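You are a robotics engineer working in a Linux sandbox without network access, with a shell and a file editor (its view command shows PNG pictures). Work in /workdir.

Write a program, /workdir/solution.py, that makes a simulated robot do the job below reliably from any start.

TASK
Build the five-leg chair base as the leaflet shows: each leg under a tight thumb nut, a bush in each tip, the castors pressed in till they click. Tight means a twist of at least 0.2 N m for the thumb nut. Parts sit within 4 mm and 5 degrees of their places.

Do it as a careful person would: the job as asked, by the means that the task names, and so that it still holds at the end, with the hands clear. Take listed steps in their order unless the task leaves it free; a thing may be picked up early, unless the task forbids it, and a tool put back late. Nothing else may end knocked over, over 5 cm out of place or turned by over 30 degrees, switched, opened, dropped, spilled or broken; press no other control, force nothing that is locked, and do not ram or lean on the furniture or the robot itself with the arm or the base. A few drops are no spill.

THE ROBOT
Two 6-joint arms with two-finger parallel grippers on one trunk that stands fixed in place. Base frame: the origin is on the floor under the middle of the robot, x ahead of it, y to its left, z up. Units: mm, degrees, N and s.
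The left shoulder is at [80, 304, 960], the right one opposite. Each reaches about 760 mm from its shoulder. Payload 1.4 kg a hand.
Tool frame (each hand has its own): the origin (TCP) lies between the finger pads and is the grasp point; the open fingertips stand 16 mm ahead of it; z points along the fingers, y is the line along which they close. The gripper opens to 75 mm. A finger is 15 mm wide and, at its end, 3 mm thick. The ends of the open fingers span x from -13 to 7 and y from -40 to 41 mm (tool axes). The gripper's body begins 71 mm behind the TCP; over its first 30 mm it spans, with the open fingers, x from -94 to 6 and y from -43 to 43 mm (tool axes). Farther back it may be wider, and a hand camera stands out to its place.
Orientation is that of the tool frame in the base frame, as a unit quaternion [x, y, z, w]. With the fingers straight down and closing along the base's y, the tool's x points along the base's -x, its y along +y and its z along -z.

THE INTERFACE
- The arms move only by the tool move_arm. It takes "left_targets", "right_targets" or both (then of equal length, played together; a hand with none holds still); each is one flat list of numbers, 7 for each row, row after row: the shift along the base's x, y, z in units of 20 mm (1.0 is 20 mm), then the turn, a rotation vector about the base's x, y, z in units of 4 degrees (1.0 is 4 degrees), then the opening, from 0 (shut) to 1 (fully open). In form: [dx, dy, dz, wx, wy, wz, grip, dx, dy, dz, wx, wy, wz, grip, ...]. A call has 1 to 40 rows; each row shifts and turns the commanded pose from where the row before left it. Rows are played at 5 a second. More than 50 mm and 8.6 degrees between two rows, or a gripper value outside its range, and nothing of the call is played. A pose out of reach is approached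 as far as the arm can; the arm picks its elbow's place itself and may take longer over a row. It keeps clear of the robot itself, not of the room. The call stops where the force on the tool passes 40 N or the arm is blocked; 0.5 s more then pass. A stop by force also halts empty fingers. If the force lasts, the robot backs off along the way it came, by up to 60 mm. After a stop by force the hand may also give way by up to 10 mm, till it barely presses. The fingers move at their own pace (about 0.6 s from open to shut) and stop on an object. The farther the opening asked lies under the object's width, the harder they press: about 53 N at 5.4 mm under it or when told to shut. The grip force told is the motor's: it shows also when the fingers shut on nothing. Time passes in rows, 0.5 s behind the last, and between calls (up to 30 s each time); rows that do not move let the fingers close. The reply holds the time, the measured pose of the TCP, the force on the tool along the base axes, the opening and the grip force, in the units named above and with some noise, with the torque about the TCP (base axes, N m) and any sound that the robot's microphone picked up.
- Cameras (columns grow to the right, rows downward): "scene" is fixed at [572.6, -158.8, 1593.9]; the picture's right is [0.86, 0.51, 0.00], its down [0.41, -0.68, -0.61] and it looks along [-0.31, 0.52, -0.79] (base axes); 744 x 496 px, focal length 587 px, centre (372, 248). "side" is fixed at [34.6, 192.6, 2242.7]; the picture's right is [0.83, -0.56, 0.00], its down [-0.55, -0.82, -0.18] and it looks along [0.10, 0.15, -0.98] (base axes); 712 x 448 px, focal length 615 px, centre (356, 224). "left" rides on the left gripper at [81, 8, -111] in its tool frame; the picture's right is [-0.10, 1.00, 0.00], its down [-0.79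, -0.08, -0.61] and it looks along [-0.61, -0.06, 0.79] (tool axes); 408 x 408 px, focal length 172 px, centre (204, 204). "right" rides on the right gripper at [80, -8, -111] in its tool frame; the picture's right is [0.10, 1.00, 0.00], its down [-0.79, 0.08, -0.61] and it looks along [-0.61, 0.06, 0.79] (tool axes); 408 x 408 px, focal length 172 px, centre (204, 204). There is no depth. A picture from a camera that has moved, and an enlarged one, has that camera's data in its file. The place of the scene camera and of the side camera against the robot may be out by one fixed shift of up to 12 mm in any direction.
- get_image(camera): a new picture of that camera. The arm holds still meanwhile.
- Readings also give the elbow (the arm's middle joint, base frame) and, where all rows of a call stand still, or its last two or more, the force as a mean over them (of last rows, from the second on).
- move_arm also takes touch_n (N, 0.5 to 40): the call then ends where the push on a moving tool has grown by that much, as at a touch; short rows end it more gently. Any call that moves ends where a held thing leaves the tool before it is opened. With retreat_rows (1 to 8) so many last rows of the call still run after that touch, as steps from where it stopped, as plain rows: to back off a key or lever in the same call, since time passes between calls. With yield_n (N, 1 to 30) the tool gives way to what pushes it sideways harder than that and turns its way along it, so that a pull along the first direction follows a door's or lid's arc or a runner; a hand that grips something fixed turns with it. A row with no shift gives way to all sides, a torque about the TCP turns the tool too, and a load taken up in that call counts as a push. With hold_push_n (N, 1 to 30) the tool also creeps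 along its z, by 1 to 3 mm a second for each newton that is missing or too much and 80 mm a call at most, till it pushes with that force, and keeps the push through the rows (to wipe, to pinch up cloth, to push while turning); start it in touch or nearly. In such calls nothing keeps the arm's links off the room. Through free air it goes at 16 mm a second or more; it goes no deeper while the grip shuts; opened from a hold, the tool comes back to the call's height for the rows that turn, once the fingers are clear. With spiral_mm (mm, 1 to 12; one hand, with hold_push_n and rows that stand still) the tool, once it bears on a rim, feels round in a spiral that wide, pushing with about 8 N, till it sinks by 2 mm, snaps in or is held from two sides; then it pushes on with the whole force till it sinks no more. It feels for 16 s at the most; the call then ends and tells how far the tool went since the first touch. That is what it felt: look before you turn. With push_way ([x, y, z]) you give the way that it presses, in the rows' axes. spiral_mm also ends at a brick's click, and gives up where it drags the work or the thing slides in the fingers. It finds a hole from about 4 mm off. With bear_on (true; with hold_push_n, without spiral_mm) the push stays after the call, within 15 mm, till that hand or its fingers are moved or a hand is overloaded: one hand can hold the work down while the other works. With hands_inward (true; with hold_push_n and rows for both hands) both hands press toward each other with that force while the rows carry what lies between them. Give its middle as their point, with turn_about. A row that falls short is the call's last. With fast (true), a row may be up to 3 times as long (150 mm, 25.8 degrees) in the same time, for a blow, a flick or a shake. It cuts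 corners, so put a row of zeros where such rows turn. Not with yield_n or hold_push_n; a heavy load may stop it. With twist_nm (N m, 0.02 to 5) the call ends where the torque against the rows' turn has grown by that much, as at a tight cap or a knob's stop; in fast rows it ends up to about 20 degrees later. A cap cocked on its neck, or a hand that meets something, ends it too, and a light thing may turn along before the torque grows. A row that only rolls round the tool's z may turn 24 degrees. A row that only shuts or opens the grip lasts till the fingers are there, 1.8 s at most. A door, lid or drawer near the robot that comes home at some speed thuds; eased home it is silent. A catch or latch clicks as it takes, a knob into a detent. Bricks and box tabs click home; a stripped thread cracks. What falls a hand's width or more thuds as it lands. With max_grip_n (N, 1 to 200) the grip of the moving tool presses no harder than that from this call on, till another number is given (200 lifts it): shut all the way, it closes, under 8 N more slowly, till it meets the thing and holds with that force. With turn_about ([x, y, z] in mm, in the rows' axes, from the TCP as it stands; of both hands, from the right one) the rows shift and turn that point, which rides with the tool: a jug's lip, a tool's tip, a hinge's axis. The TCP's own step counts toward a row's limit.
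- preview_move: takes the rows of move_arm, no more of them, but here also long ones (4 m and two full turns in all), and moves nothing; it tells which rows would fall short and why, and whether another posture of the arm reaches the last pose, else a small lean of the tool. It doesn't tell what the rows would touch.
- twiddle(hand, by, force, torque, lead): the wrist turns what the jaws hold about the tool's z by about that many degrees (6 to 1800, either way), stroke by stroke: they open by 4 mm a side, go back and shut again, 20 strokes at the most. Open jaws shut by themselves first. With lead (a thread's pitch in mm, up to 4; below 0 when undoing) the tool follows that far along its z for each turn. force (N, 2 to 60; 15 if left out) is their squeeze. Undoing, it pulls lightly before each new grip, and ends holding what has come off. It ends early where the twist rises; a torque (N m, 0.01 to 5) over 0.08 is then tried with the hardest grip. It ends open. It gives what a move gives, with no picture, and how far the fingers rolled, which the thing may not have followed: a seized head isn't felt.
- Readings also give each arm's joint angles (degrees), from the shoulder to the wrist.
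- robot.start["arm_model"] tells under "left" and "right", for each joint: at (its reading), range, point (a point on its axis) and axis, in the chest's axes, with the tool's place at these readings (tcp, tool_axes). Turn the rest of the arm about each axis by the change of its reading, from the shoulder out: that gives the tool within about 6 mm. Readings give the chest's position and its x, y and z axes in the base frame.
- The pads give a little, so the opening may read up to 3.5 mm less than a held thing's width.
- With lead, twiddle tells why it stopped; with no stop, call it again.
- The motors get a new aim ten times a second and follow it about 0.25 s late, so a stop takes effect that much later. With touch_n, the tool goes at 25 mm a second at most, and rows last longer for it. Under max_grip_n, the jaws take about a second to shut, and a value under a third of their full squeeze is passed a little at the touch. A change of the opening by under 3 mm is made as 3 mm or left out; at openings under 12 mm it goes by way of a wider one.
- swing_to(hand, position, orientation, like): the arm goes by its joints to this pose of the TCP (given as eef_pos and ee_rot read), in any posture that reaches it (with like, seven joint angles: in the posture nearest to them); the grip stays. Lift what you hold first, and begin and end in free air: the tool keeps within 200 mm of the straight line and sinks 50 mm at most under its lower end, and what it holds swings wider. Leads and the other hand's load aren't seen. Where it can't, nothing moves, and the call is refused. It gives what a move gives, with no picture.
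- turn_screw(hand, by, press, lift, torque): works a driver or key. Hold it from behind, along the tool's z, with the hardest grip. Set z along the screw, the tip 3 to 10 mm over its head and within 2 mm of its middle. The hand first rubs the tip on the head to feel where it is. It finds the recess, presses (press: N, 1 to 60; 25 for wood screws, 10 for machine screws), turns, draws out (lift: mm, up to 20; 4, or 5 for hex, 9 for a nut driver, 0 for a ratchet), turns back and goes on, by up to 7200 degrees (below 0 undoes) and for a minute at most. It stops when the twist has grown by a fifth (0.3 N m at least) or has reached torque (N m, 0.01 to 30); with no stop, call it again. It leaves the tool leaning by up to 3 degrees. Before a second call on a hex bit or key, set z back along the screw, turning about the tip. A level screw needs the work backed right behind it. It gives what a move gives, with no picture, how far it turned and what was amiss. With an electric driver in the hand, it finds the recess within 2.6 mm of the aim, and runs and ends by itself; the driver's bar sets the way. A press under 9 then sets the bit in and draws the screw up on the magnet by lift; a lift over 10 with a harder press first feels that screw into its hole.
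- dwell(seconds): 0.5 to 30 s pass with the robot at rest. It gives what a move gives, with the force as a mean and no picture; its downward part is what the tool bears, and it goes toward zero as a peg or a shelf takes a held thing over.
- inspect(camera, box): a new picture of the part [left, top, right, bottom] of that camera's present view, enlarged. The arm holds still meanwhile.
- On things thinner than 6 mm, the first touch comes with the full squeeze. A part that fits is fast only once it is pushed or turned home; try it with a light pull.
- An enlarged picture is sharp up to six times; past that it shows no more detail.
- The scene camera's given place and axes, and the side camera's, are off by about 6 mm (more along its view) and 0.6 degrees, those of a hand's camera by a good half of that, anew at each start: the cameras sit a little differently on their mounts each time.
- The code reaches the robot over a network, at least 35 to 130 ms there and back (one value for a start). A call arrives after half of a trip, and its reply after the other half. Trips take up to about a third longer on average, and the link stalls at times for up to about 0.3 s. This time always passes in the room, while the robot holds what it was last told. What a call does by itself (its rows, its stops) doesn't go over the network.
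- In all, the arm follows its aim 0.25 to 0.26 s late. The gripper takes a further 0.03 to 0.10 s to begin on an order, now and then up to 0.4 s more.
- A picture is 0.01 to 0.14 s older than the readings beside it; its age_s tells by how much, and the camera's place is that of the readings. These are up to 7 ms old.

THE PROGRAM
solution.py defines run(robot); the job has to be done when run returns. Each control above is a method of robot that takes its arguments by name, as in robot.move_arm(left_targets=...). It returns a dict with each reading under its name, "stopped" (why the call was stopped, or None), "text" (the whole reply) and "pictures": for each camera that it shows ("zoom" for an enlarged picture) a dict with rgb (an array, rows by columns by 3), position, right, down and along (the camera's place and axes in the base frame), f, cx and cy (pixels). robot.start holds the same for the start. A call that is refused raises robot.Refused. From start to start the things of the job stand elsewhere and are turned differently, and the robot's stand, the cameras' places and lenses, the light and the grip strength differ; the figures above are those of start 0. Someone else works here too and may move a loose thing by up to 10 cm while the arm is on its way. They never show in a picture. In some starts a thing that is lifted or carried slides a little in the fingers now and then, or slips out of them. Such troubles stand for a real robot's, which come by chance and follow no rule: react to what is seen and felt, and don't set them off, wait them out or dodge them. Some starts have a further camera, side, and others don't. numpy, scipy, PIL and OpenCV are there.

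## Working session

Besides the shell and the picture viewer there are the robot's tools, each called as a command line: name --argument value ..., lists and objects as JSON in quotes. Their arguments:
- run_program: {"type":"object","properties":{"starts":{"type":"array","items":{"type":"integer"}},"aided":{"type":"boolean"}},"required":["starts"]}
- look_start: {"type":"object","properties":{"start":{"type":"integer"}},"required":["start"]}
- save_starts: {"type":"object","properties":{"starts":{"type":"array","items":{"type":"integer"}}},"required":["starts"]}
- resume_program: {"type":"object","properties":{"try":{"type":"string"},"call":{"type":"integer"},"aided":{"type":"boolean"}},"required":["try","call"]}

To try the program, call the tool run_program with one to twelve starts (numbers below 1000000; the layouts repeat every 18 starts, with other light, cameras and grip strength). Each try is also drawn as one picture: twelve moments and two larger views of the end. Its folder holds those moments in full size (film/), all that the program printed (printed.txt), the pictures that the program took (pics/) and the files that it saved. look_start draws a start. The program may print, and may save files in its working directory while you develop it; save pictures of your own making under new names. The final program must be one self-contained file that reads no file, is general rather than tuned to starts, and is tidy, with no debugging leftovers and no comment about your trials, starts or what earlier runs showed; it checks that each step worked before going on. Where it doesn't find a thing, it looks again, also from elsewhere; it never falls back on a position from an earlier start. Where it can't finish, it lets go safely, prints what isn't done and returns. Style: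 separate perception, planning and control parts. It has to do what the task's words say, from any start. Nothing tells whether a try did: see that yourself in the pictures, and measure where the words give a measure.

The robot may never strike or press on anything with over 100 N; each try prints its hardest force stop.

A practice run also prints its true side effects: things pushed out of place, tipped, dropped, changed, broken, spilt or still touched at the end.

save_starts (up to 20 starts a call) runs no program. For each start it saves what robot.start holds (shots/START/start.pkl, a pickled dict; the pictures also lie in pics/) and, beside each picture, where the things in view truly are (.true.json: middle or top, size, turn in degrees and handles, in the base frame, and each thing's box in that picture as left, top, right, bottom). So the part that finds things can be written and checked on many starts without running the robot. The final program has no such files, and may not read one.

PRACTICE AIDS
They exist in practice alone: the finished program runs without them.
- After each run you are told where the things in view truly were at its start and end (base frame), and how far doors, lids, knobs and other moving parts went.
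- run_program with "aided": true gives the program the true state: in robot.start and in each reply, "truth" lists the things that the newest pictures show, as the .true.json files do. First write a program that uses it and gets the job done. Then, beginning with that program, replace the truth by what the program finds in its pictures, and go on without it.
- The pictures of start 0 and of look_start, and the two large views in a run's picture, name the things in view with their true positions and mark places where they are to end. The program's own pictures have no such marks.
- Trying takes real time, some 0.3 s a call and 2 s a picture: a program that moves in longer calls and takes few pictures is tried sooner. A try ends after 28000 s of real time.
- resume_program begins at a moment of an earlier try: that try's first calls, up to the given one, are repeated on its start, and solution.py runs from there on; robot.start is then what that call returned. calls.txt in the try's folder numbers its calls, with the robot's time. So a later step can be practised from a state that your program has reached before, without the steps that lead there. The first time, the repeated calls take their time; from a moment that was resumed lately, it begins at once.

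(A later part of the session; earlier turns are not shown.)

```bash
cd /workdir && cat m/00_head.py m/10_geometry.py m/20_models.py m/25_errors.py
```

```text
"""Builds the five-leg chair base: legs, thumb nuts, bushes, castors.

Lengths are in mm and angles in degrees. A pose is a 4 x 4 matrix in the base
frame. The file has these parts: geometry, models, perception, planning,
control and the job itself.
"""
import collections
import contextlib
import functools
import itertools

import cv2
import numpy as np
from scipy.spatial.transform import Rotation


class Trouble(Exception):
    """A step could not be done as planned."""


# =============================================================================
# Geometry
# =============================================================================

UP = np.array([0.0, 0.0, 1.0])


def shift(x=0.0, y=0.0, z=0.0):
    """Pose of a pure shift; arrays give a stack of poses."""
    x, y, z = np.broadcast_arrays(x, y, z)
    pose = np.tile(np.eye(4), x.shape + (1, 1))
    pose[..., 0, 3], pose[..., 1, 3], pose[..., 2, 3] = x, y, z
    return pose


def _turn(angle, i, j):
    angle = np.radians(angle)
    pose = np.tile(np.eye(4), np.shape(angle) + (1, 1))
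    pose[..., i, i] = pose[..., j, j] = np.cos(angle)
    pose[..., j, i] = np.sin(angle)
    pose[..., i, j] = -np.sin(angle)
    return pose


def turn_x(angle):
    return _turn(angle, 1, 2)


def turn_y(angle):
    return _turn(angle, 2, 0)


def turn_z(angle):
    return _turn(angle, 0, 1)


def make_pose(position, rotation):
    pose = np.eye(4)
    pose[:3, :3], pose[:3, 3] = rotation, position
    return pose


def inverse(pose):
    result = np.array(pose)
    result[..., :3, :3] = np.swapaxes(pose[..., :3, :3], -1, -2)
    result[..., :3, 3] = -(result[..., :3, :3] @ pose[..., :3, 3:])[..., 0]
    return result


def transform(pose, points):
    """Points (n, 3) under a pose or a stack of poses; a single point stays one."""
    points = np.asarray(points, float)
    if points.ndim == 1:
        return pose[..., :3, :3] @ points + pose[..., :3, 3]
    return points @ np.swapaxes(pose[..., :3, :3], -1, -2) + pose[..., None, :3, 3]


def nudge(step, pivot):
    """The motion that turns by step[3:] about the pivot and shifts by step[:3]."""
    rotation = Rotation.from_rotvec(step[3:], degrees=True).as_matrix()
    return make_pose(pivot - rotation @ pivot + step[:3], rotation)


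def about_upright(point, angle):
    """The turn, or turns, about the upright through a point."""
    return shift(*point) @ turn_z(angle) @ shift(*-point)


def difference(goal, pose):
    """Shift and rotation vector that lead from a pose to the goal."""
    rotation = Rotation.from_matrix(goal[..., :3, :3] @ np.swapaxes(pose[..., :3, :3], -1, -2))
    return np.concatenate([goal[..., :3, 3] - pose[..., :3, 3], rotation.as_rotvec(degrees=True)], -1)


def blend(start, goal, share):
    return nudge(difference(goal, start) * share, start[:3, 3]) @ start


def length(vector):
    return np.linalg.norm(vector, axis=-1)


def unit(vector):
    return vector / np.maximum(length(vector), 1e-9)[..., None]


def heading(vector):
    return np.degrees(np.arctan2(vector[..., 1], vector[..., 0]))


def angle_between(a, b):
    return np.degrees(np.arccos(np.clip((unit(a) * unit(b)).sum(-1), -1, 1)))


def wrap(angle, period=360.0):
    return (angle + period / 2) % period - period / 2


def righted(pose, axis, toward=UP):
    """The pose after the least turn about its origin that lays axis onto toward."""
    normal = unit(np.cross(axis, toward)) * angle_between(axis, toward)
    return nudge(np.r_[0, 0, 0, normal], pose[:3, 3]) @ pose


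# =============================================================================
# Models of the parts
# =============================================================================

BOARD_HALF = np.array([205.0, 450.0])
BOARD_THICKNESS = 9.0
RACK_HEIGHT = 25.0
RACK_HOLES = [(-165.0 + 76 * k, -380.0, RACK_HEIGHT) for k in range(5)]
PEGS = [(-165.0 + 76 * k, -310.0, 0.0) for k in range(5)]
STUD_RADIUS = 58.0          # from the middle of the hub
STUD_TOP = 60.0
PAD_RADIUS = 185.0
CHANNEL_FLOOR = 26.0
LEG_HEIGHT = 22.0
LEG_HOLE, LEG_SOCKET = -60.7, 69.3
SOCKET_RADIUS = STUD_RADIUS - LEG_HOLE + LEG_SOCKET
NUT_COLLAR, NUT_HEIGHT = 6.0, 16.0
BUSH_BODY, BUSH_HEIGHT = 16.0, 22.0
CASTOR_STEM = 21.2
CASTOR_AXLE = np.array([16.8, 0.0, 30.7])
WHEEL_RADIUS, WHEEL_FACE = 24.9, 24.4


class Shape:
    """Solids of a part, and the edges by which it shows in a picture.

    A solid is a pose, half sizes and a flag: a box, or a cylinder along z.
    An outline is the pair of lines at which the side of a cylinder turns away.
    """

    def __init__(self):
        self.solids, self.outlines = [], []
        self.points, self.tangents = np.zeros((0, 3)), np.zeros((0, 3))
        self.frame = np.eye(4)

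    def _edge(self, points, tangents):
        self.points = np.r_[self.points, transform(self.frame, points)]
        self.tangents = np.r_[self.tangents, tangents @ self.frame[:3, :3].T]

    def line(self, start, end, count):
        start, end = np.array(start, float), np.array(end, float)
        shares = np.linspace(0, 1, count + 2)[1:-1, None]
        self._edge(start + shares * (end - start), np.tile(unit(end - start), (count, 1)))

    def circle(self, x, z, radius, count, arc=(0, 360)):
        angles = np.radians(arc[0] + (np.arange(count) + 0.5) * (arc[1] - arc[0]) / count)
        cos, sin, zero = np.cos(angles), np.sin(angles), np.zeros(count)
        self._edge(np.c_[x + radius * cos, radius * sin, z + zero], np.c_[-sin, cos, zero])

    def circles(self, x, rows):
        """Circles round one axis; a row is a height, a radius and a number of points."""
        for row in rows:
            self.circle(x, *row)

    def outline(self, x, z_range, radius, count):
        for z in np.linspace(*z_range, count + 2)[1:-1]:
            self.outlines.append(np.r_[transform(self.frame, [x, 0, z]), self.frame[:3, 2], radius])

    def block(self, x_range, y_range, z_range):
        low, high = np.array([x_range, y_range, z_range], float).T
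        self.solids.append((self.frame @ shift(*(low + high) / 2), (high - low) / 2, False))

    def rod(self, x, z_range, radius):
        half = np.array([radius, radius, (z_range[1] - z_range[0]) / 2])
        self.solids.append((self.frame @ shift(x, 0, sum(z_range) / 2), half, True))

    def box(self, x_range, y_range, z_range, counts):
        self.block(x_range, y_range, z_range)
        for y, z in itertools.product(y_range, z_range):
            self.line([x_range[0], y, z], [x_range[1], y, z], counts[0])
        for x, z in itertools.product(x_range, z_range):
            self.line([x, y_range[0], z], [x, y_range[1], z], counts[1])
        for x, y in itertools.product(x_range, y_range):
            self.line([x, y, z_range[0]], [x, y, z_range[1]], counts[2])

    def cylinder(self, x, z_range, radius, count, outline_count=3):
        self.rod(x, z_range, radius)
        self.outline(x, z_range, radius, outline_count)
        for z in z_range:
            self.circle(x, z, radius, count)

    def edges(self, eye):
        """Edge points and their tangents as seen from one or many eyes (in the shape's frame)."""
        outlines = np.reshape(self.outlines, (-1, 7))
        centres, axes, radii = outlines[:, :3], outlines[:, 3:6], outlines[:, 6:]
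        across = eye[..., None, :] - centres
        across -= axes * (across * axes).sum(-1, keepdims=True)
        cos = np.minimum(radii / np.maximum(length(across), 1e-6)[..., None], 1.0)
        middle = centres + radii * cos * unit(across)
        aside = radii * np.sqrt(1 - cos ** 2) * np.cross(axes, unit(across))
        fixed = np.broadcast_to(self.points, eye.shape[:-1] + self.points.shape)
        return np.concatenate([fixed, middle + aside, middle - aside], -2), np.r_[self.tangents, axes, axes]


def board_shape():
    """The board with its rack, label and pegs; the origin is the middle of its top."""
    shape = Shape()
    x, y = BOARD_HALF
    shape.box((-x, x), (-y, y), (-BOARD_THICKNESS, 0), (40, 90, 0))
    shape.box((-185, 159), (-395, -365), (0, RACK_HEIGHT), (36, 5, 3))
    shape.block((-202, -186), (320, 440), (-1, 0.1))
    for hole, peg in zip(RACK_HOLES, PEGS):
        shape.frame = shift(*hole)
        shape.circle(0, 0, 5.6, 10)
        shape.frame = shift(*peg)
        shape.cylinder(0, (0, 9), 4.8, 8, 2)
    return shape


def hub_shape():
    """The hub on its star-shaped jig; the origin lies under its middle."""
    shape = Shape()
    for k in range(5):
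        shape.frame = turn_z(72 * k)
        shape.block((30, 200), (-22, 22), (4, 15))
        shape.box((172.4, 197.7), (-18.7, 18.7), (15, 25.5), (5, 6, 2))
        shape.block((30, 87.5), (-16.6, 16.6), (15, CHANNEL_FLOOR))
        for z in (15, CHANNEL_FLOOR):
            shape.line([87.5, -16.6, z], [87.5, 16.6, z], 5)
        for side in (-1, 1):
            shape.block((34, 87.5), sorted((13.1 * side, 16.6 * side)), (CHANNEL_FLOOR, 38))
            for z in (4.3, 15):
                shape.line([50, 21.9 * side, z], [200, 21.9 * side, z], 10)
            shape.line([45, 16.6 * side, 15], [87.5, 16.6 * side, 15], 5)
            shape.line([34, 16.6 * side, 38], [87.5, 16.6 * side, 38], 7)
            shape.line([87.5, 16.6 * side, 15], [87.5, 16.6 * side, 38], 3)
        shape.rod(STUD_RADIUS, (CHANNEL_FLOOR, STUD_TOP - 1), 3.9)
        shape.outline(STUD_RADIUS, (CHANNEL_FLOOR, STUD_TOP - 2), 3.9, 7)
        shape.circle(STUD_RADIUS, STUD_TOP, 2.95, 6)
        shape.circle(0, CHANNEL_FLOOR - 0.3, 46, 3, (22, 50))
    shape.frame = np.eye(4)
    shape.rod(0, (0, 15), 56)
    shape.rod(0, (15, CHANNEL_FLOOR), 46)
    shape.rod(0, (CHANNEL_FLOOR, 47.4), 29.5)
    shape.circles(0, [(47.4, 29.5, 36), (47.4, 25.2, 36)])
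    return shape


def leg_shape():
    """A leg along x with the socket at +x; the origin is under its middle."""
    shape = Shape()
    shape.block((-83.5, LEG_SOCKET), (-12.4, 12.4), (0, LEG_HEIGHT))
    shape.rod(LEG_SOCKET, (0, LEG_HEIGHT), 14.4)
    shape.outline(LEG_SOCKET, (0, LEG_HEIGHT), 14.4, 4)
    for z in (0.2, LEG_HEIGHT - 0.2):
        for y in (-12.4, 12.4):
            shape.line([-83.5, y, z], [61, y, z], 18)
        shape.line([-83.5, -12.4, z], [-83.5, 12.4, z], 6)
        shape.circle(LEG_SOCKET, z, 14.4, 18, (-120, 120))
    for y in (-12.4, 12.4):
        shape.line([-83.5, y, 0], [-83.5, y, LEG_HEIGHT], 4)
    shape.circles(LEG_HOLE, [(0.6, 4.55, 14), (LEG_HEIGHT - 0.6, 4.55, 14)])
    shape.circle(LEG_SOCKET, LEG_HEIGHT - 0.9, 8.58, 24)
    return shape


def nut_shape():
    """A thumb nut, collar down; the origin is the middle of its foot."""
    shape = Shape()
    shape.rod(0, (NUT_COLLAR, NUT_HEIGHT), 13.2)
    shape.outline(0, (NUT_COLLAR, NUT_HEIGHT), 13.35, 4)
    shape.cylinder(0, (0, NUT_COLLAR), 8.5, 12, 2)
    shape.circles(0, [(NUT_HEIGHT, 12.4, 18), (15.4, 12.95, 18), (6.5, 13.37, 28),
                      (NUT_HEIGHT, 4.98, 10), (15.33, 4.37, 10), (0.6, 4.4, 14)])
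    return shape


def bush_shape():
    """A bush, flange up; the origin is the middle of its foot."""
    shape = Shape()
    shape.rod(0, (BUSH_BODY, BUSH_HEIGHT), 12.03)
    shape.outline(0, (BUSH_BODY, BUSH_HEIGHT), 12.03, 2)
    shape.rod(0, (0, BUSH_BODY), 8.34)
    shape.outline(0, (1, BUSH_BODY), 8.34, 6)
    shape.circles(0, [(BUSH_HEIGHT, 11.64, 18), (21.53, 12.03, 18), (16.3, 12.03, 28), (0.9, 8.34, 22),
                      (BUSH_HEIGHT, 6.78, 12), (20.76, 5.54, 12), (0, 5.54, 16)])
    return shape


def wheels_shape(centre=(0, 0, 0)):
    """The twin wheels of a castor and the hood between them, round their centre, the axle along y."""
    shape = Shape()
    for side in (-1, 1):
        shape.frame = shift(*centre) @ turn_x(90 * side)
        shape.rod(0, (9.7, WHEEL_FACE), WHEEL_RADIUS - 0.8)
        shape.outline(0, (11, 23), WHEEL_RADIUS, 3)
        shape.rod(0, (0, 5.7), 20.9)
        shape.outline(0, (0, 5.7), 20.9, 2)
        shape.circles(0, [(9.7, 24.15, 32), (WHEEL_FACE, 22.9, 32), (WHEEL_FACE, 16.5, 16), (5.7, 20.9, 24)])
    shape.frame = np.eye(4)
    return shape


def castor_shape():
    """A castor, stem down and axle along y; the origin is the root of the stem."""
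    shape = wheels_shape(CASTOR_AXLE)
    shape.rod(0, (-CASTOR_STEM, 0), 5.4)
    shape.outline(0, (-CASTOR_STEM + 2, 0), 5.4, 8)
    shape.rod(0, (1.8, 33.7), 9)
    shape.outline(0, (1.8, 33.7), 9, 8)
    shape.circles(0, [(-CASTOR_STEM, 4.4, 10), (-16.1, 5.4, 8), (0, 7.4, 10), (1.8, 9, 16), (33.7, 9, 16)])
    return shape


def leaflet_shape():
    """The leaflet, leaning back toward +x; the origin is the middle of its lower edge."""
    shape = Shape()
    shape.block((0, 130), (-211, 211), (0, 2))
    shape.frame = turn_y(31)
    shape.block((0, 3), (-211, 211), (0, 308))
    corners = [(0, -211, 0), (0, 211, 0), (0, 211, 308), (0, -211, 308)]
    for start, end in zip(corners, corners[1:] + corners[:1]):
        shape.line(start, end, 30)
    return shape


def mount_shape():
    """The robot's own plate, mast and shoulders (base frame)."""
    shape = Shape()
    shape.block((-72, 170), (-432, 432), (815, 883))
    shape.rod(-45, (883, 1500), 35)
    for y in (-300, 300):
        shape.frame = shift(y=y)
        shape.rod(60, (883, 1200), 55)
    return shape


def offside_shape():
    """The table beyond the legs' end of the board, which is not surveyed (board's frame)."""
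    shape = Shape()
    shape.block((-300, 300), (BOARD_HALF[1] + 25, 900), (0, 55))
    return shape


SHAPES = {"board": board_shape(), "hub": hub_shape(), "leg": leg_shape(), "nut": nut_shape(),
          "bush": bush_shape(), "castor": castor_shape(), "wheels": wheels_shape(),
          "leaflet": leaflet_shape(), "mount": mount_shape(), "offside": offside_shape()}


class Body:
    """A thing in the room: its kind and its pose."""

    def __init__(self, kind, pose, shape=None):
        self.kind, self.shape, self.pose = kind, shape or SHAPES[kind], np.array(pose)
        self.merit = self.support = 0.0         # how clearly it was seen

    @property
    def position(self):
        return self.pose[:3, 3]

    def points(self):
        return transform(self.pose, self.shape.points)

    def solids(self):
        return [(self.pose @ pose, half, is_round) for pose, half, is_round in self.shape.solids]


# =============================================================================
# Model of the arms
# =============================================================================

MIRROR = {"left": -1, "right": 1}
JOINT_LOW = np.array([-145.0, -85.0, 23.0, -87.0, 4.0, -117.0])     # the elbow is kept a little bent
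JOINT_HIGH = np.array([145.0, 116.0, 172.0, 87.0, 176.0, 117.0])
STRETCHED = 36.0            # with the elbow straighter than this, friction reads as a large force
UPPER_ARM, FOREARM, WRIST_LINK = 264.0, (-60.0, 245.0), 74.0
WRIST_TO_TCP = np.array([44.0, 0.0, 166.3])
FINGERTIP = 16.0
FULL_OPENING = 75.0
FINGERS_DOWN = turn_y(180)


def shoulder(side):
    return np.array([60.0, -300.0 * MIRROR[side], 960.0])


def link_poses(side, joints):
    """Poses of the six links and of the tool for one or many sets of joint angles."""
    q, mirror = np.moveaxis(np.asarray(joints, float), -1, 0), MIRROR[side]
    steps = [shift(*shoulder(side)) @ turn_z(mirror * q[0]),
             shift(20) @ turn_y(q[1]),
             shift(z=UPPER_ARM) @ turn_y(q[2]),
             shift(FOREARM[0], 0, FOREARM[1]) @ turn_y(q[3]),
             shift(z=WRIST_LINK) @ turn_x(mirror * (q[4] - 90)),
             turn_z(mirror * q[5]),
             shift(*WRIST_TO_TCP)]
    return list(itertools.accumulate(steps, np.matmul))


def forward(side, joints):
    return link_poses(side, joints)[-1]


def backward(side, tool):
    """Joint angles for one or many tool poses; where the arm is too short, it is stretched toward them."""
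    mirror = MIRROR[side]
    wrist = transform(tool, -WRIST_TO_TCP) - shoulder(side)
    swing = heading(wrist)
    local = turn_z(-swing) @ tool
    lean = -np.degrees(np.arcsin(np.clip(local[..., 1, 2], -1, 1)))
    pitch = np.degrees(np.arctan2(local[..., 0, 2], local[..., 2, 2])) % 360
    roll = heading((inverse(turn_y(pitch) @ turn_x(lean)) @ local)[..., :3, 0])
    out = length(wrist[..., :2]) - 20 - WRIST_LINK * np.sin(np.radians(pitch))
    up = wrist[..., 2] - WRIST_LINK * np.cos(np.radians(pitch))
    forearm = np.hypot(*FOREARM)
    cos = (out ** 2 + up ** 2 - UPPER_ARM ** 2 - forearm ** 2) / (2 * UPPER_ARM * forearm)
    bend = np.arccos(np.clip(cos, -1, 1))
    lift = np.degrees(np.arctan2(out, up)
                      - np.arctan2(forearm * np.sin(bend), UPPER_ARM + forearm * np.cos(bend)))
    elbow = np.degrees(bend + np.arctan2(-FOREARM[0], FOREARM[1]))
    return np.stack([mirror * swing, lift, elbow, pitch - lift - elbow,
                     90 + mirror * lean, mirror * roll], -1)


def within_limits(joints):
    """Joint angles that can be held and leave the tool as nearly as may be where these put it."""
    too_straight = np.maximum(JOINT_LOW[2] - joints[..., 2:3], 0)
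    return np.clip(joints + too_straight * [0, -0.49, 1, -0.51, 0, 0], JOINT_LOW, JOINT_HIGH)


def joint_axes(side, links):
    mirror = MIRROR[side]
    columns = [(2, mirror), (1, 1), (1, 1), (1, 1), (0, mirror), (2, mirror)]
    return np.array([sign * link[..., :3, column] for link, (column, sign) in zip(links, columns)])


def jacobian(side, joints, point=None):
    """Shift of a point on the tool (mm) and turn of the tool (degrees) for a degree of each joint."""
    links = link_poses(side, joints)
    axes = joint_axes(side, links)
    point = links[6][:3, 3] if point is None else point
    levers = point - np.array([link[:3, 3] for link in links[:6]])
    return np.c_[np.radians(np.cross(axes, levers)), axes].T


def gravity_torques(side, joints):
    """Rough torques (N m) that the arm's own weight puts on its joints."""
    links = link_poses(side, joints)
    axes, torques = joint_axes(side, links), np.zeros(np.shape(joints))
    masses = [(1.2, [0, 0, 132]), (1.0, [-50, 0, 122]), (0.45, [-50, 0, 60]), (0.4, [0, 0, 0]),
              (0.7, [5, 0, 75])]
    for index, (mass, centre) in enumerate(masses, 1):
        place = transform(links[index], centre)
        for joint in range(1, index + 1):
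            lever, axis = place - links[joint][..., :3, 3], axes[joint]
            torques[..., joint] += 9.81e-3 * mass * (lever[..., 0] * axis[..., 1] - lever[..., 1] * axis[..., 0])
    return torques


FINGER_PROFILE = [(16, -8, 3), (-12, -30, 7.5), (-36, -58, 18), (-48, -100, 22), (-68, -100, 24)]
FINGER_FRONT = 5.6          # each row above: z, the heel's x and the thickness there


def finger_shape(opening):
    """The outlines of both fingers as the hand's camera sees them (tool frame)."""
    shape = Shape()
    for side in (-1, 1):
        for start, end, count in [((5.6, 3.0, 11), (5.6, 7.0, -12), 10), ((5.5, 9.2, -17.7), (5.6, 15.4, -31.7), 6),
                                  ((3, 0.3, 16), (-6, 0.3, 16), 6), ((-8.5, 0.2, 14), (-18.3, 0.1, 1.2), 6),
                                  ((-18.3, 0.1, 1.2), (-36.4, 1.2, -19.4), 8)]:
            shape.line(*[(x, side * (opening / 2 + y), z) for x, y, z in (start, end)], count)
    return shape


def hand_hulls(opening):
    """The fingers and the gripper's body as convex pieces (corner points in the tool frame)."""
    pieces = []
    for side, pair in itertools.product((-1, 1), zip(FINGER_PROFILE, FINGER_PROFILE[1:])):
        pieces.append([(x, side * (opening / 2 + y), z) for z, heel, thickness in pair
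                       for x in (heel, FINGER_FRONT) for y in (0, thickness)])
    pieces.append(list(itertools.product((-94, 7), (-46, 46), (-90, -60))))
    pieces.append(list(itertools.product((-74, -14), (-31, 31), (-200, -90))))
    return [np.array(piece, float) for piece in pieces]


def finger_points(opening):
    """Points on the fingers' ends, close enough together to test for collisions (tool frame)."""
    levels = np.array([16, 10, 3, -4, -12, -20, -28])
    heels, thicknesses = (np.interp(-levels, -np.array(FINGER_PROFILE)[:, 0], np.array(FINGER_PROFILE)[:, k])
                          for k in (1, 2))
    return np.array([(x, side * (opening / 2 + y), z) for z, heel, thickness in zip(levels, heels, thicknesses)
                     for x in np.linspace(FINGER_FRONT, heel, int((FINGER_FRONT - heel) / 14) + 2)
                     for y in (0, thickness) for side in (-1, 1)])


def hand_points(side, opening):
    """Points on the rest of the hand and round its camera (tool frame)."""
    fingers = [(x, way * (opening / 2 + y), z) for z, heel, thickness in FINGER_PROFILE[2:4]
               for x in np.linspace(FINGER_FRONT, heel, 4) for y in (0, thickness) for way in (-1, 1)]
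    body = itertools.product((-94, -60, -27, 7), (-46, 0, 46), (-66, -100))
    wrist = itertools.product((-85, -3), (-40, 40), (-150, -200))
    ball = unit(np.array([way for way in itertools.product((-1, 0, 1), repeat=3) if any(way)], float))
    return np.r_[fingers, list(body), list(wrist), [80, -8 * MIRROR[side], -111] + 15 * ball, [[45, 0, -111]]]


def arm_hulls(links):
    """Boxes round the links and the hand (corner points in the base frame)."""
    boxes = [(1, (-50, 50), (-50, 50), (-50, 310)), (2, (-105, 45), (-50, 50), (-40, 290)),
             (3, (-95, 45), (-45, 45), (0, 115)), (6, (-105, 10), (-70, 70), (-170, 16)),
             (6, (0, 105), (-30, 30), (-150, -95))]
    return [transform(links[link], list(itertools.product(*ranges))) for link, *ranges in boxes]


class ArmErrors:
    """Where the tool and its camera truly are for given joint readings.

    The values are the shift and turn of the arm's foot, the offsets of the six
    joints, the shift and turn of the camera on its mount, and the sag of the big
    and of the small joints. A sense tells, from -1 to 1, which way each joint last moved.
    """

    LIKELY = np.r_[np.zeros(18), 0.05, 0.45]
    SPREAD = np.r_[[15.0] * 3, [0.7] * 3, [2.0] * 6, [3.5] * 3, [0.5] * 3, 0.03, 0.15]
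    BACKLASH = np.array([0.12, 0.07, 0.04, 0.03, 0.08, 0.06])
    SCATTER = np.diag([0.7] * 3 + [0.12] * 3) ** 2

    def __init__(self, side, stated_mount):
        self.side, self.stated_mount = side, stated_mount
        self.values, self.covariance = self.LIKELY.copy(), np.diag(self.SPREAD ** 2)
        self.sightings = []

    def foot(self, values=None):
        return nudge((self.values if values is None else values)[:6], shoulder(self.side))

    def _deviation(self, values, torques, sense):
        return values[6:12] + np.r_[0, values[[18, 18, 19, 19]], 0] * torques - self.BACKLASH * sense

    def mount(self, values=None):
        values = self.values if values is None else values
        return nudge(values[12:18], self.stated_mount[:3, 3]) @ self.stated_mount

    def links(self, joints, sense=0.0):
        true_joints = joints + self._deviation(self.values, gravity_torques(self.side, joints), sense)
        return self.foot() @ np.array(link_poses(self.side, true_joints))

    def joints_for(self, tool, sense=0.0):
        """The readings at which the tool truly has this pose or these poses."""
        joints = backward(self.side, inverse(self.foot()) @ tool)
        return joints - self._deviation(self.values, gravity_torques(self.side, joints), sense)

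    def _cameras(self, values, joints, sense):
        """Camera poses for rows of readings; a row of NaN stands for the tool's own frame."""
        true_joints = joints + self._deviation(values, gravity_torques(self.side, joints), sense)
        tools = self.foot(values) @ forward(self.side, true_joints)
        return np.where(np.isnan(tools[:, :1, 3:]), np.eye(4), tools) @ self.mount(values)

    def _slopes(self, joints, sense):
        cameras = self._cameras(self.values, joints, sense)
        slopes = [difference(self._cameras(self.values + step, joints, sense), cameras) / step.sum()
                  for step in np.diag(self.SPREAD) * 1e-3]
        return cameras, np.stack(slopes, -1)

    def camera_covariance(self, joints, sense):
        slopes = self._slopes(joints[None], sense[None])[1][0]
        return slopes @ self.covariance @ slopes.T + self.SCATTER

    def learn(self, joints, sense, camera_pose, covariance):
        """Takes in where the camera was found at these readings, and fits all sightings anew."""
        self.sightings.append((joints, sense, camera_pose, np.linalg.inv(4 * covariance + self.SCATTER)))
        joints, sense, found, weights = (np.array(column) for column in zip(*self.sightings))
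        for turn in range(6):
            cameras, slopes = self._slopes(joints, sense)
            misses = difference(found, cameras)
            surprise = np.einsum("ni,nij,nj->n", misses, weights, misses)
            trust = weights / (1 + (turn > 1) * surprise / 15)[:, None, None]
            self.covariance = np.linalg.inv(np.diag(self.SPREAD ** -2)
                                            + np.einsum("nia,nij,njb->ab", slopes, trust, slopes))
            self.values = self.values + self.covariance @ (
                np.einsum("nia,nij,nj->a", slopes, trust, misses) + (self.LIKELY - self.values) / self.SPREAD ** 2)
```

```bash
cd /workdir && cat m/30_vision.py m/35_search.py
```

```text
# =============================================================================
# Perception: fitting models to the edges in pictures
# =============================================================================

class Camera:
    """The pose of a camera (x right, y down, z ahead), shared by its pictures."""

    def __init__(self, pose):
        self.pose = np.array(pose)

    @property
    def position(self):
        return self.pose[:3, 3]


class Lens:
    """What a camera covers when its picture is not enlarged."""

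    def __init__(self, picture):
        self.focal, self.centre = picture["f"], np.array([picture["cx"], picture["cy"]])
        self.size = np.array(picture["rgb"].shape[1::-1])

    def box_round(self, point, radius):
        """The part of the picture that holds a ball round this point (camera frame), if any."""
        pixel = self.centre + self.focal * point[:2] / max(point[2], 1e-3)
        if (pixel < 0).any() or (pixel > self.size).any():
            return None
        share = np.clip(2 * radius * self.focal * length(point) / point[2] ** 2 / self.size.min(), 1 / 6, 1)
        corner = np.clip(pixel - share * self.size / 2, 0, (1 - share) * self.size)
        return np.r_[corner, corner + share * self.size].tolist()


def stated_camera_pose(picture):
    axes = np.array([picture["right"], picture["down"], picture["along"]], float).T
    return make_pose(picture["position"], Rotation.from_matrix(axes).as_matrix())


class View:
    """One picture, with its brightness and warmth (red over blue) on a log scale."""

    def __init__(self, picture, camera):
        self.camera, self.rgb = camera, picture["rgb"]
        self.focal, self.centre = picture["f"], np.array([picture["cx"], picture["cy"]])
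        self.size = np.array(self.rgb.shape[1::-1])
        logs = np.log(self.rgb.astype(np.float32) + 20)
        channels = np.dstack([logs.mean(2), 1.2 * (logs[..., 0] - logs[..., 2])])
        self.channels = cv2.GaussianBlur(channels, (0, 0), 0.7)
        self.hidden = np.zeros(self.rgb.shape[:2], np.uint8)

    def local(self, points):
        return (points - self.camera.position) @ self.camera.pose[:3, :3]

    def project(self, points):
        """Pixel places of points; those behind the camera land far outside."""
        local = self.local(points)
        return self.centre + self.focal * local[..., :2] / np.maximum(local[..., 2:], 1e-3)

    def on_level(self, pixels, height):
        """The points at that height which show at these pixels."""
        flat = (np.asarray(pixels, float) - self.centre) / self.focal
        rays = np.concatenate([flat, np.ones_like(flat[..., :1])], -1) @ self.camera.pose[:3, :3].T
        drop = np.minimum(rays[..., 2:], -1e-3)
        return self.camera.position + rays * (height - self.camera.position[2]) / drop

    def scale(self, point):
        """Pixels to a millimetre at that point."""
        return self.focal / max(self.local(point)[2], 20.0)

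    def shows(self, pixels, border=0):
        inside = ((pixels >= border) & (pixels < self.size - border)).all(-1)
        cells = np.where(inside[..., None], pixels, 0).astype(int)
        return inside & (self.hidden[cells[..., 1], cells[..., 0]] == 0)

    def sample(self, image, pixels):
        """Values of an image of this view's size at pixel places (rows of places)."""
        places = np.clip(pixels - 0.5, -1e4, 1e4).astype(np.float32)
        return cv2.remap(image, places[..., 0], places[..., 1], cv2.INTER_LINEAR,
                         borderMode=cv2.BORDER_REPLICATE)

    def cover(self, mask, corners, margin):
        """Marks in a mask the convex hull of these points, widened by margin (mm)."""
        corners = corners[self.local(corners)[:, 2] > 15]
        if len(corners) >= 3:
            hull = cv2.convexHull(np.clip(self.project(corners), -3e4, 3e4).astype(np.int32))
            cv2.fillConvexPoly(mask, hull, 1)
            cv2.polylines(mask, [hull], True, 1, int(np.clip(2 * margin * self.scale(corners.mean(0)), 1, 200)))

    def hide(self, corners, margin):
        self.cover(self.hidden, corners, margin)

    def slopes(self):
        return [cv2.Sobel(self.channels, cv2.CV_32F, dx, 1 - dx, scale=0.125) for dx in (1, 0)]

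    def responses(self, tolerance):
        """For eight directions, how surely an edge of that direction lies within tolerance (pixels)."""
        slopes = self.slopes()
        across = [length(slopes[0] * np.cos(a) + slopes[1] * np.sin(a)).astype(np.float32)
                  for a in np.radians(22.5 * np.arange(8))]
        disc = cv2.getStructuringElement(cv2.MORPH_ELLIPSE, (tolerance | 1, tolerance | 1))
        layers = []
        for k in range(8):
            strength = np.clip((across[k] - 1.6 * across[k - 4] - 0.01) / 0.035, 0, 1) * (self.hidden == 0)
            strength = cv2.GaussianBlur(cv2.dilate(strength, disc), (0, 0), 0.4 * tolerance)
            layers.append(strength - 0.7 * cv2.blur(strength, (8 * tolerance + 9,) * 2))
        return np.array(layers, np.float16)

    def agreement(self, points, tangents, tolerance):
        """How well edge points (any array of them) lie on edges; 0 where they do not show."""
        pixels, _, normals = edge_normals(self, points, tangents)
        shown = self.shows(pixels)
        cells = np.where(shown[..., None], pixels, 0).astype(int)
        directions = np.round(heading(normals) / 22.5).astype(int) % 8
        return self.responses(tolerance)[directions, cells[..., 1], cells[..., 0]].astype(np.float32) * shown


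def crossing(solid, starts, ways):
    """At which multiples of their ways rays enter and leave a solid (enter >= leave: they miss it)."""
    pose, half, is_round = solid
    starts, ways = (starts - pose[:3, 3]) @ pose[:3, :3], ways @ pose[:3, :3]
    ways[abs(ways) < 1e-9] = 1e-9
    ends = np.stack([(-half - starts) / ways, (half - starts) / ways])
    enter, leave = ends.min(0).max(1), ends.max(0).min(1)
    if is_round:
        a, b = (ways[:, :2] ** 2).sum(1), (starts[:, :2] * ways[:, :2]).sum(1)
        root = np.sqrt(np.maximum(b * b - a * ((starts[:, :2] ** 2).sum(1) - half[0] ** 2), 0))
        enter, leave = np.maximum(enter, (-b - root) / a), np.minimum(leave, (root - b) / a)
    return enter, leave


def inside(points, solids, margin=0.0):
    """Which of the points lie within margin of one of the solids."""
    result = np.zeros(points.shape[:-1], bool)
    for pose, half, is_round in solids:
        local = (points - pose[:3, 3]) @ pose[:3, :3]
        result |= (abs(local) < half + margin).all(-1) & (length(local[..., :2]) * is_round < half[0] + margin)
    return result


def blocked(points, eye, solids):
    """Which of the points lie behind or inside one of the solids, seen from eye."""
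    result = np.zeros(len(points), bool)
    rays = eye - points
    sights = unit(rays)
    for pose, half, is_round in solids:
        offsets = pose[:3, 3] - points
        along = np.maximum((offsets * sights).sum(1), 0)
        near = np.flatnonzero(~result & ((offsets ** 2).sum(1) - along ** 2 < half @ half))
        if len(near):
            enter, leave = crossing((pose, half - 0.2, is_round), points[near], rays[near])
            result[near] = (leave > np.maximum(enter, 0)) & (enter < 1)
    return result


CHAMFER_DEPTH = 2.0         # an edge sunk this little under a face still shows


def visible_edges(view, body, solids):
    """Edge points and tangents of a body, in its own frame, that show in a view."""
    points, tangents = body.shape.edges(transform(inverse(body.pose), view.camera.position))
    placed = transform(body.pose, points)
    keep = np.flatnonzero(view.shows(view.project(placed), 3))
    nearer = placed[keep] + CHAMFER_DEPTH * unit(view.camera.position - placed[keep])
    keep = keep[~blocked(nearer, view.camera.position, solids)]
    return points[keep], tangents[keep]


def edge_normals(view, points, tangents):
    pixels = view.project(points)
    along = unit(view.project(points + 0.1 * tangents) - pixels)
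    return pixels, along, np.stack([-along[..., 1], along[..., 0]], -1)


def match_edges(view, points, tangents, reach):
    """For each model point the edge within reach (pixels) across it: place, normal, weight."""
    pixels, along, normals = edge_normals(view, points, tangents)
    steps = np.arange(-reach - 1, reach + 1.1, 0.5)
    lines = pixels[:, None] + steps[:, None] * normals[:, None]
    profiles = sum(view.sample(view.channels, lines + aside * along[:, None]) for aside in (-1.5, 0, 1.5)) / 3
    slopes, steps = length(profiles[:, 2:] - profiles[:, :-2]), steps[2:-2]
    before, middle, after = slopes[:, :-2], slopes[:, 1:-1], slopes[:, 2:]
    merit = (middle >= before) * (middle >= after) * np.sqrt(middle) * np.exp(-1.4 * (steps / reach) ** 2)
    best = np.arange(len(points)), merit.argmax(1)
    bend = np.minimum(before[best] - 2 * middle[best] + after[best], -1e-9)
    offsets = steps[best[1]] + np.clip(0.25 * (before[best] - after[best]) / bend, -0.5, 0.5)
    weights = np.clip((middle[best] - 0.02) / 0.05, 0, 1) * (merit[best] > 0)
    return pixels + offsets[:, None] * normals, normals, weights


def loosely(shift_mm, turn_deg):
    return np.diag([shift_mm] * 3 + [turn_deg] * 3).astype(float)


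def sliding(shift_mm, turn_deg):
    return np.diag([shift_mm, shift_mm, 0, 0, 0, turn_deg]).astype(float)


def hinged(frame, origin, spreads):
    """The freedom of a body with this origin to shift along and turn about the axes of a frame."""
    axes = frame[:3, :3]
    levers = np.radians(np.cross(axes.T, origin - frame[:3, 3])).T
    return np.block([[axes, levers], [np.zeros((3, 3)), axes]]) * spreads


class Fit:
    """Moves cameras and bodies until the bodies' edges lie on those in the views.

    freedom maps each camera or body that may move to a 6 x 6 matrix whose columns
    are its likely shifts and turns. Bodies under screens only hide others.
    """

    EDGE_NOISE, SHAPE_NOISE = 0.6, 0.3          # pixels and mm

    def __init__(self, views, bodies, freedom, reaches=(8, 6, 4, 3, 2, 2), screens=()):
        self.views, self.bodies = views, bodies
        self.screens = [body for body in screens if body not in bodies]
        self.columns = {thing: slice(6 * k, 6 * k + 6) for k, thing in enumerate(freedom)}
        self.freedom, self.starts = freedom, {thing: thing.pose for thing in freedom}
        self.state = np.zeros(6 * len(freedom))
        self.information = np.eye(len(self.state))
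        for number, reach in enumerate(reaches):
            if number % 2 == 0:
                self._choose_edges()
            matches = self._match(reach)
            for _ in range(3 if freedom else 0):
                self._step(matches, reach)
        self._rate(self._match(2.5))

    def _choose_edges(self):
        solids = [solid for body in self.bodies + self.screens for solid in body.solids()]
        edges = [(view, body, *visible_edges(view, body, solids))
                 for view in self.views for body in self.bodies]
        self.edges = [entry for entry in edges if len(entry[2])]

    def _match(self, reach):
        return [match_edges(view, transform(body.pose, points), tangents @ body.pose[:3, :3].T, reach)
                for view, body, points, tangents in self.edges]

    def _step(self, matches, reach):
        information, pull = np.eye(len(self.state)), self.state.copy()
        for (view, body, points, _), (places, normals, weights) in zip(self.edges, matches):
            placed = transform(body.pose, points)
            local = view.local(placed)
            misses = ((view.project(placed) - places) * normals).sum(1)
            slopes = np.c_[normals, -(normals * local[:, :2]).sum(1) / local[:, 2]]
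            slopes = (slopes * view.focal / local[:, 2:]) @ view.camera.pose[:3, :3].T
            rows = np.zeros((len(points), len(self.state)))
            for thing, sign in ((body, 1), (view.camera, -1)):
                if thing in self.freedom:
                    turns = np.radians(np.cross(placed - thing.position, slopes))
                    rows[:, self.columns[thing]] = sign * np.c_[slopes, turns] @ self.freedom[thing]
            noise = np.hypot(self.EDGE_NOISE, self.SHAPE_NOISE * view.focal / local[:, 2])
            weights = weights / (1 + (misses / np.maximum(noise, reach / 4)) ** 2) / noise ** 2
            information += rows.T @ (rows * weights[:, None])
            pull += rows.T @ (weights * misses)
        self.state -= np.linalg.solve(information, pull)
        self.information = information
        for thing, start in self.starts.items():
            thing.pose = nudge(self.freedom[thing] @ self.state[self.columns[thing]], start[:3, 3]) @ start

    def _rate(self, matches):
        self.seen = {body: 0 for body in self.bodies}
        self.hits = {body: 0.0 for body in self.bodies}
        for (view, body, points, _), (places, _, weights) in zip(self.edges, matches):
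            misses = length(view.project(transform(body.pose, points)) - places)
            tolerance = 0.9 + 0.2 * view.scale(body.position)
            self.seen[body] += len(points)
            self.hits[body] += (weights * (misses < tolerance)).sum()

    def support(self, body=None):
        """The share of a body's visible edge points (or of all) that lie on an edge."""
        bodies = self.bodies if body is None else [body]
        return sum(self.hits[b] for b in bodies) / max(sum(self.seen[b] for b in bodies), 1)

    def covariance(self, thing):
        columns, freedom = self.columns[thing], self.freedom[thing]
        return freedom @ np.linalg.inv(self.information)[columns, columns] @ freedom.T


def grid(*axes):
    """All combinations of the values of the axes, as one array for each axis."""
    return [values.ravel() for values in np.meshgrid(*axes)]


def find_camera(view, bodies, covariance, screens=()):
    """Fits a view's camera to known bodies, after a search over its turn if that is unsure."""
    camera, start = view.camera, view.camera.pose
    reach = min(2.5 * np.sqrt(np.diag(covariance)[3:].max()), 10.5)
    if reach > 1.5:
        solids = [solid for body in [*bodies, *screens] for solid in body.solids()]
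        edges = [(body.pose, *visible_edges(view, body, solids)) for body in bodies]
        points = np.concatenate([transform(pose, points) for pose, points, _ in edges])[::2]
        tangents = np.concatenate([tangents @ pose[:3, :3].T for pose, _, tangents in edges])[::2]
        steps = np.arange(-reach, reach + 0.1, 1.3)
        turns = Rotation.from_rotvec(np.transpose(grid(steps, steps, steps)), degrees=True).as_matrix()
        scores = view.agreement((points - camera.position) @ turns + camera.position, tangents @ turns, 4).sum(1)
        starts = [make_pose(camera.position, turns[k] @ start[:3, :3]) for k in np.argsort(-scores)[[0, 3, 9]]]
        freedom = loosely(12, 2)
    else:
        starts, freedom = [start], 2 * np.linalg.cholesky(covariance)
    results = []
    for camera.pose in starts:
        results.append((Fit([view], bodies, {camera: freedom}, (9, 7, 5, 4, 3, 2, 2), screens), camera.pose))
    fit, camera.pose = max(results, key=lambda result: sum(result[0].hits.values()))
    return fit


# =============================================================================
# Perception: finding the board, the hub and the leaflet
# =============================================================================

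TABLE_LEVELS = np.arange(660.0, 841.0, 15.0)


def best_of(views, kind, poses, freedom, count=4, screens=()):
    """Rates rough poses of a big thing, fits the most likely ones and returns the best with its fit."""
    shape = SHAPES[kind]
    every = max(len(shape.points) // 130, 1)
    points, tangents = shape.points[::every], shape.tangents[::every]
    scores = np.concatenate([
        sum(view.agreement(transform(some, points), tangents @ np.swapaxes(some[:, :3, :3], 1, 2), 5).sum(1)
            for view in views)
        for some in np.array_split(poses, len(poses) // 2000 + 1)])
    results = []
    for _ in range(count):
        body = Body(kind, poses[scores.argmax()])
        outline = transform(body.pose, points[::20])
        scores[length(transform(poses, points[::20]) - outline).max(1) < 25] = -np.inf
        results.append((body, Fit(views, [body], {body: freedom}, (9, 7, 5, 4, 3, 2), screens)))
    return max(results, key=lambda result: result[1].hits[result[0]])


def blue_spots(view):
    """Pixel places of small blue patches in warmer surroundings, the clearest first."""
    warmth = view.channels[..., 1]
    contrast = cv2.GaussianBlur(warmth, (0, 0), 12) - cv2.GaussianBlur(warmth, (0, 0), 2)
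    peaks = (contrast == cv2.dilate(contrast, np.ones((15, 15)))) & (view.hidden == 0)
    rows, columns = np.nonzero(peaks)
    return np.c_[columns, rows][np.argsort(-contrast[peaks])[:14]] + 0.5


def find_hub(view, levels=TABLE_LEVELS):
    """The hub, by taking each blue spot for one of the pads of its jig."""
    pads = np.concatenate([view.on_level(blue_spots(view), level + CHANNEL_FLOOR) for level in levels])
    poses = shift(*pads.T)[:, None] @ turn_z(np.arange(0, 360, 2.0)) @ shift(-PAD_RADIUS, 0, -CHANNEL_FLOOR)
    return best_of([view], "hub", poses.reshape(-1, 4, 4), np.diag([15, 15, 15, 0, 0, 3.0]))


def find_board(view, hub):
    """The board on which the hub stands."""
    along, across, turn = grid(np.arange(-160, 161, 10.0), np.arange(-100, 101, 10.0), np.arange(0, 360, 1.5))
    poses = shift(*hub.position) @ turn_z(turn) @ shift(across, along)
    warmth = cv2.GaussianBlur(view.channels[..., 1], (0, 0), 2)
    rim = np.array([(x, y, 0) for x in (-1, 0, 1) for y in (-1, -0.5, 0, 0.5, 1) if max(abs(x), abs(y)) == 1])
    contrast = 0.0
    for margin, sign in ((-15, 1), (15, -1)):
        pixels = view.project(transform(poses, rim * np.r_[BOARD_HALF + margin, 0]))
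        cells = np.clip(pixels, 0, view.size - 1).astype(int)
        contrast = contrast + sign * warmth[cells[..., 1], cells[..., 0]]
    likely = poses[np.argsort(-np.clip(contrast, -0.5, 0.5).sum(1))[:6000]]
    return best_of([view], "board", likely, np.diag([15, 15, 3, 0, 0, 2.0]), 6, [hub])


def find_leaflet(views, board):
    """The leaflet behind the board; where it does not show, its place is taken to be the nearest."""
    x, y, turn = grid(np.arange(0, 121, 8.0), np.arange(-120, 121, 8.0), np.arange(-12, 12.1, 1.5))
    edge = board.pose @ shift(BOARD_HALF[0], 0, -BOARD_THICKNESS)
    leaflet, fit = best_of(views, "leaflet", edge @ shift(x, y) @ turn_z(turn), sliding(15, 3), 3)
    return leaflet if fit.support() > 0.3 else Body("leaflet", edge @ shift(35))
```

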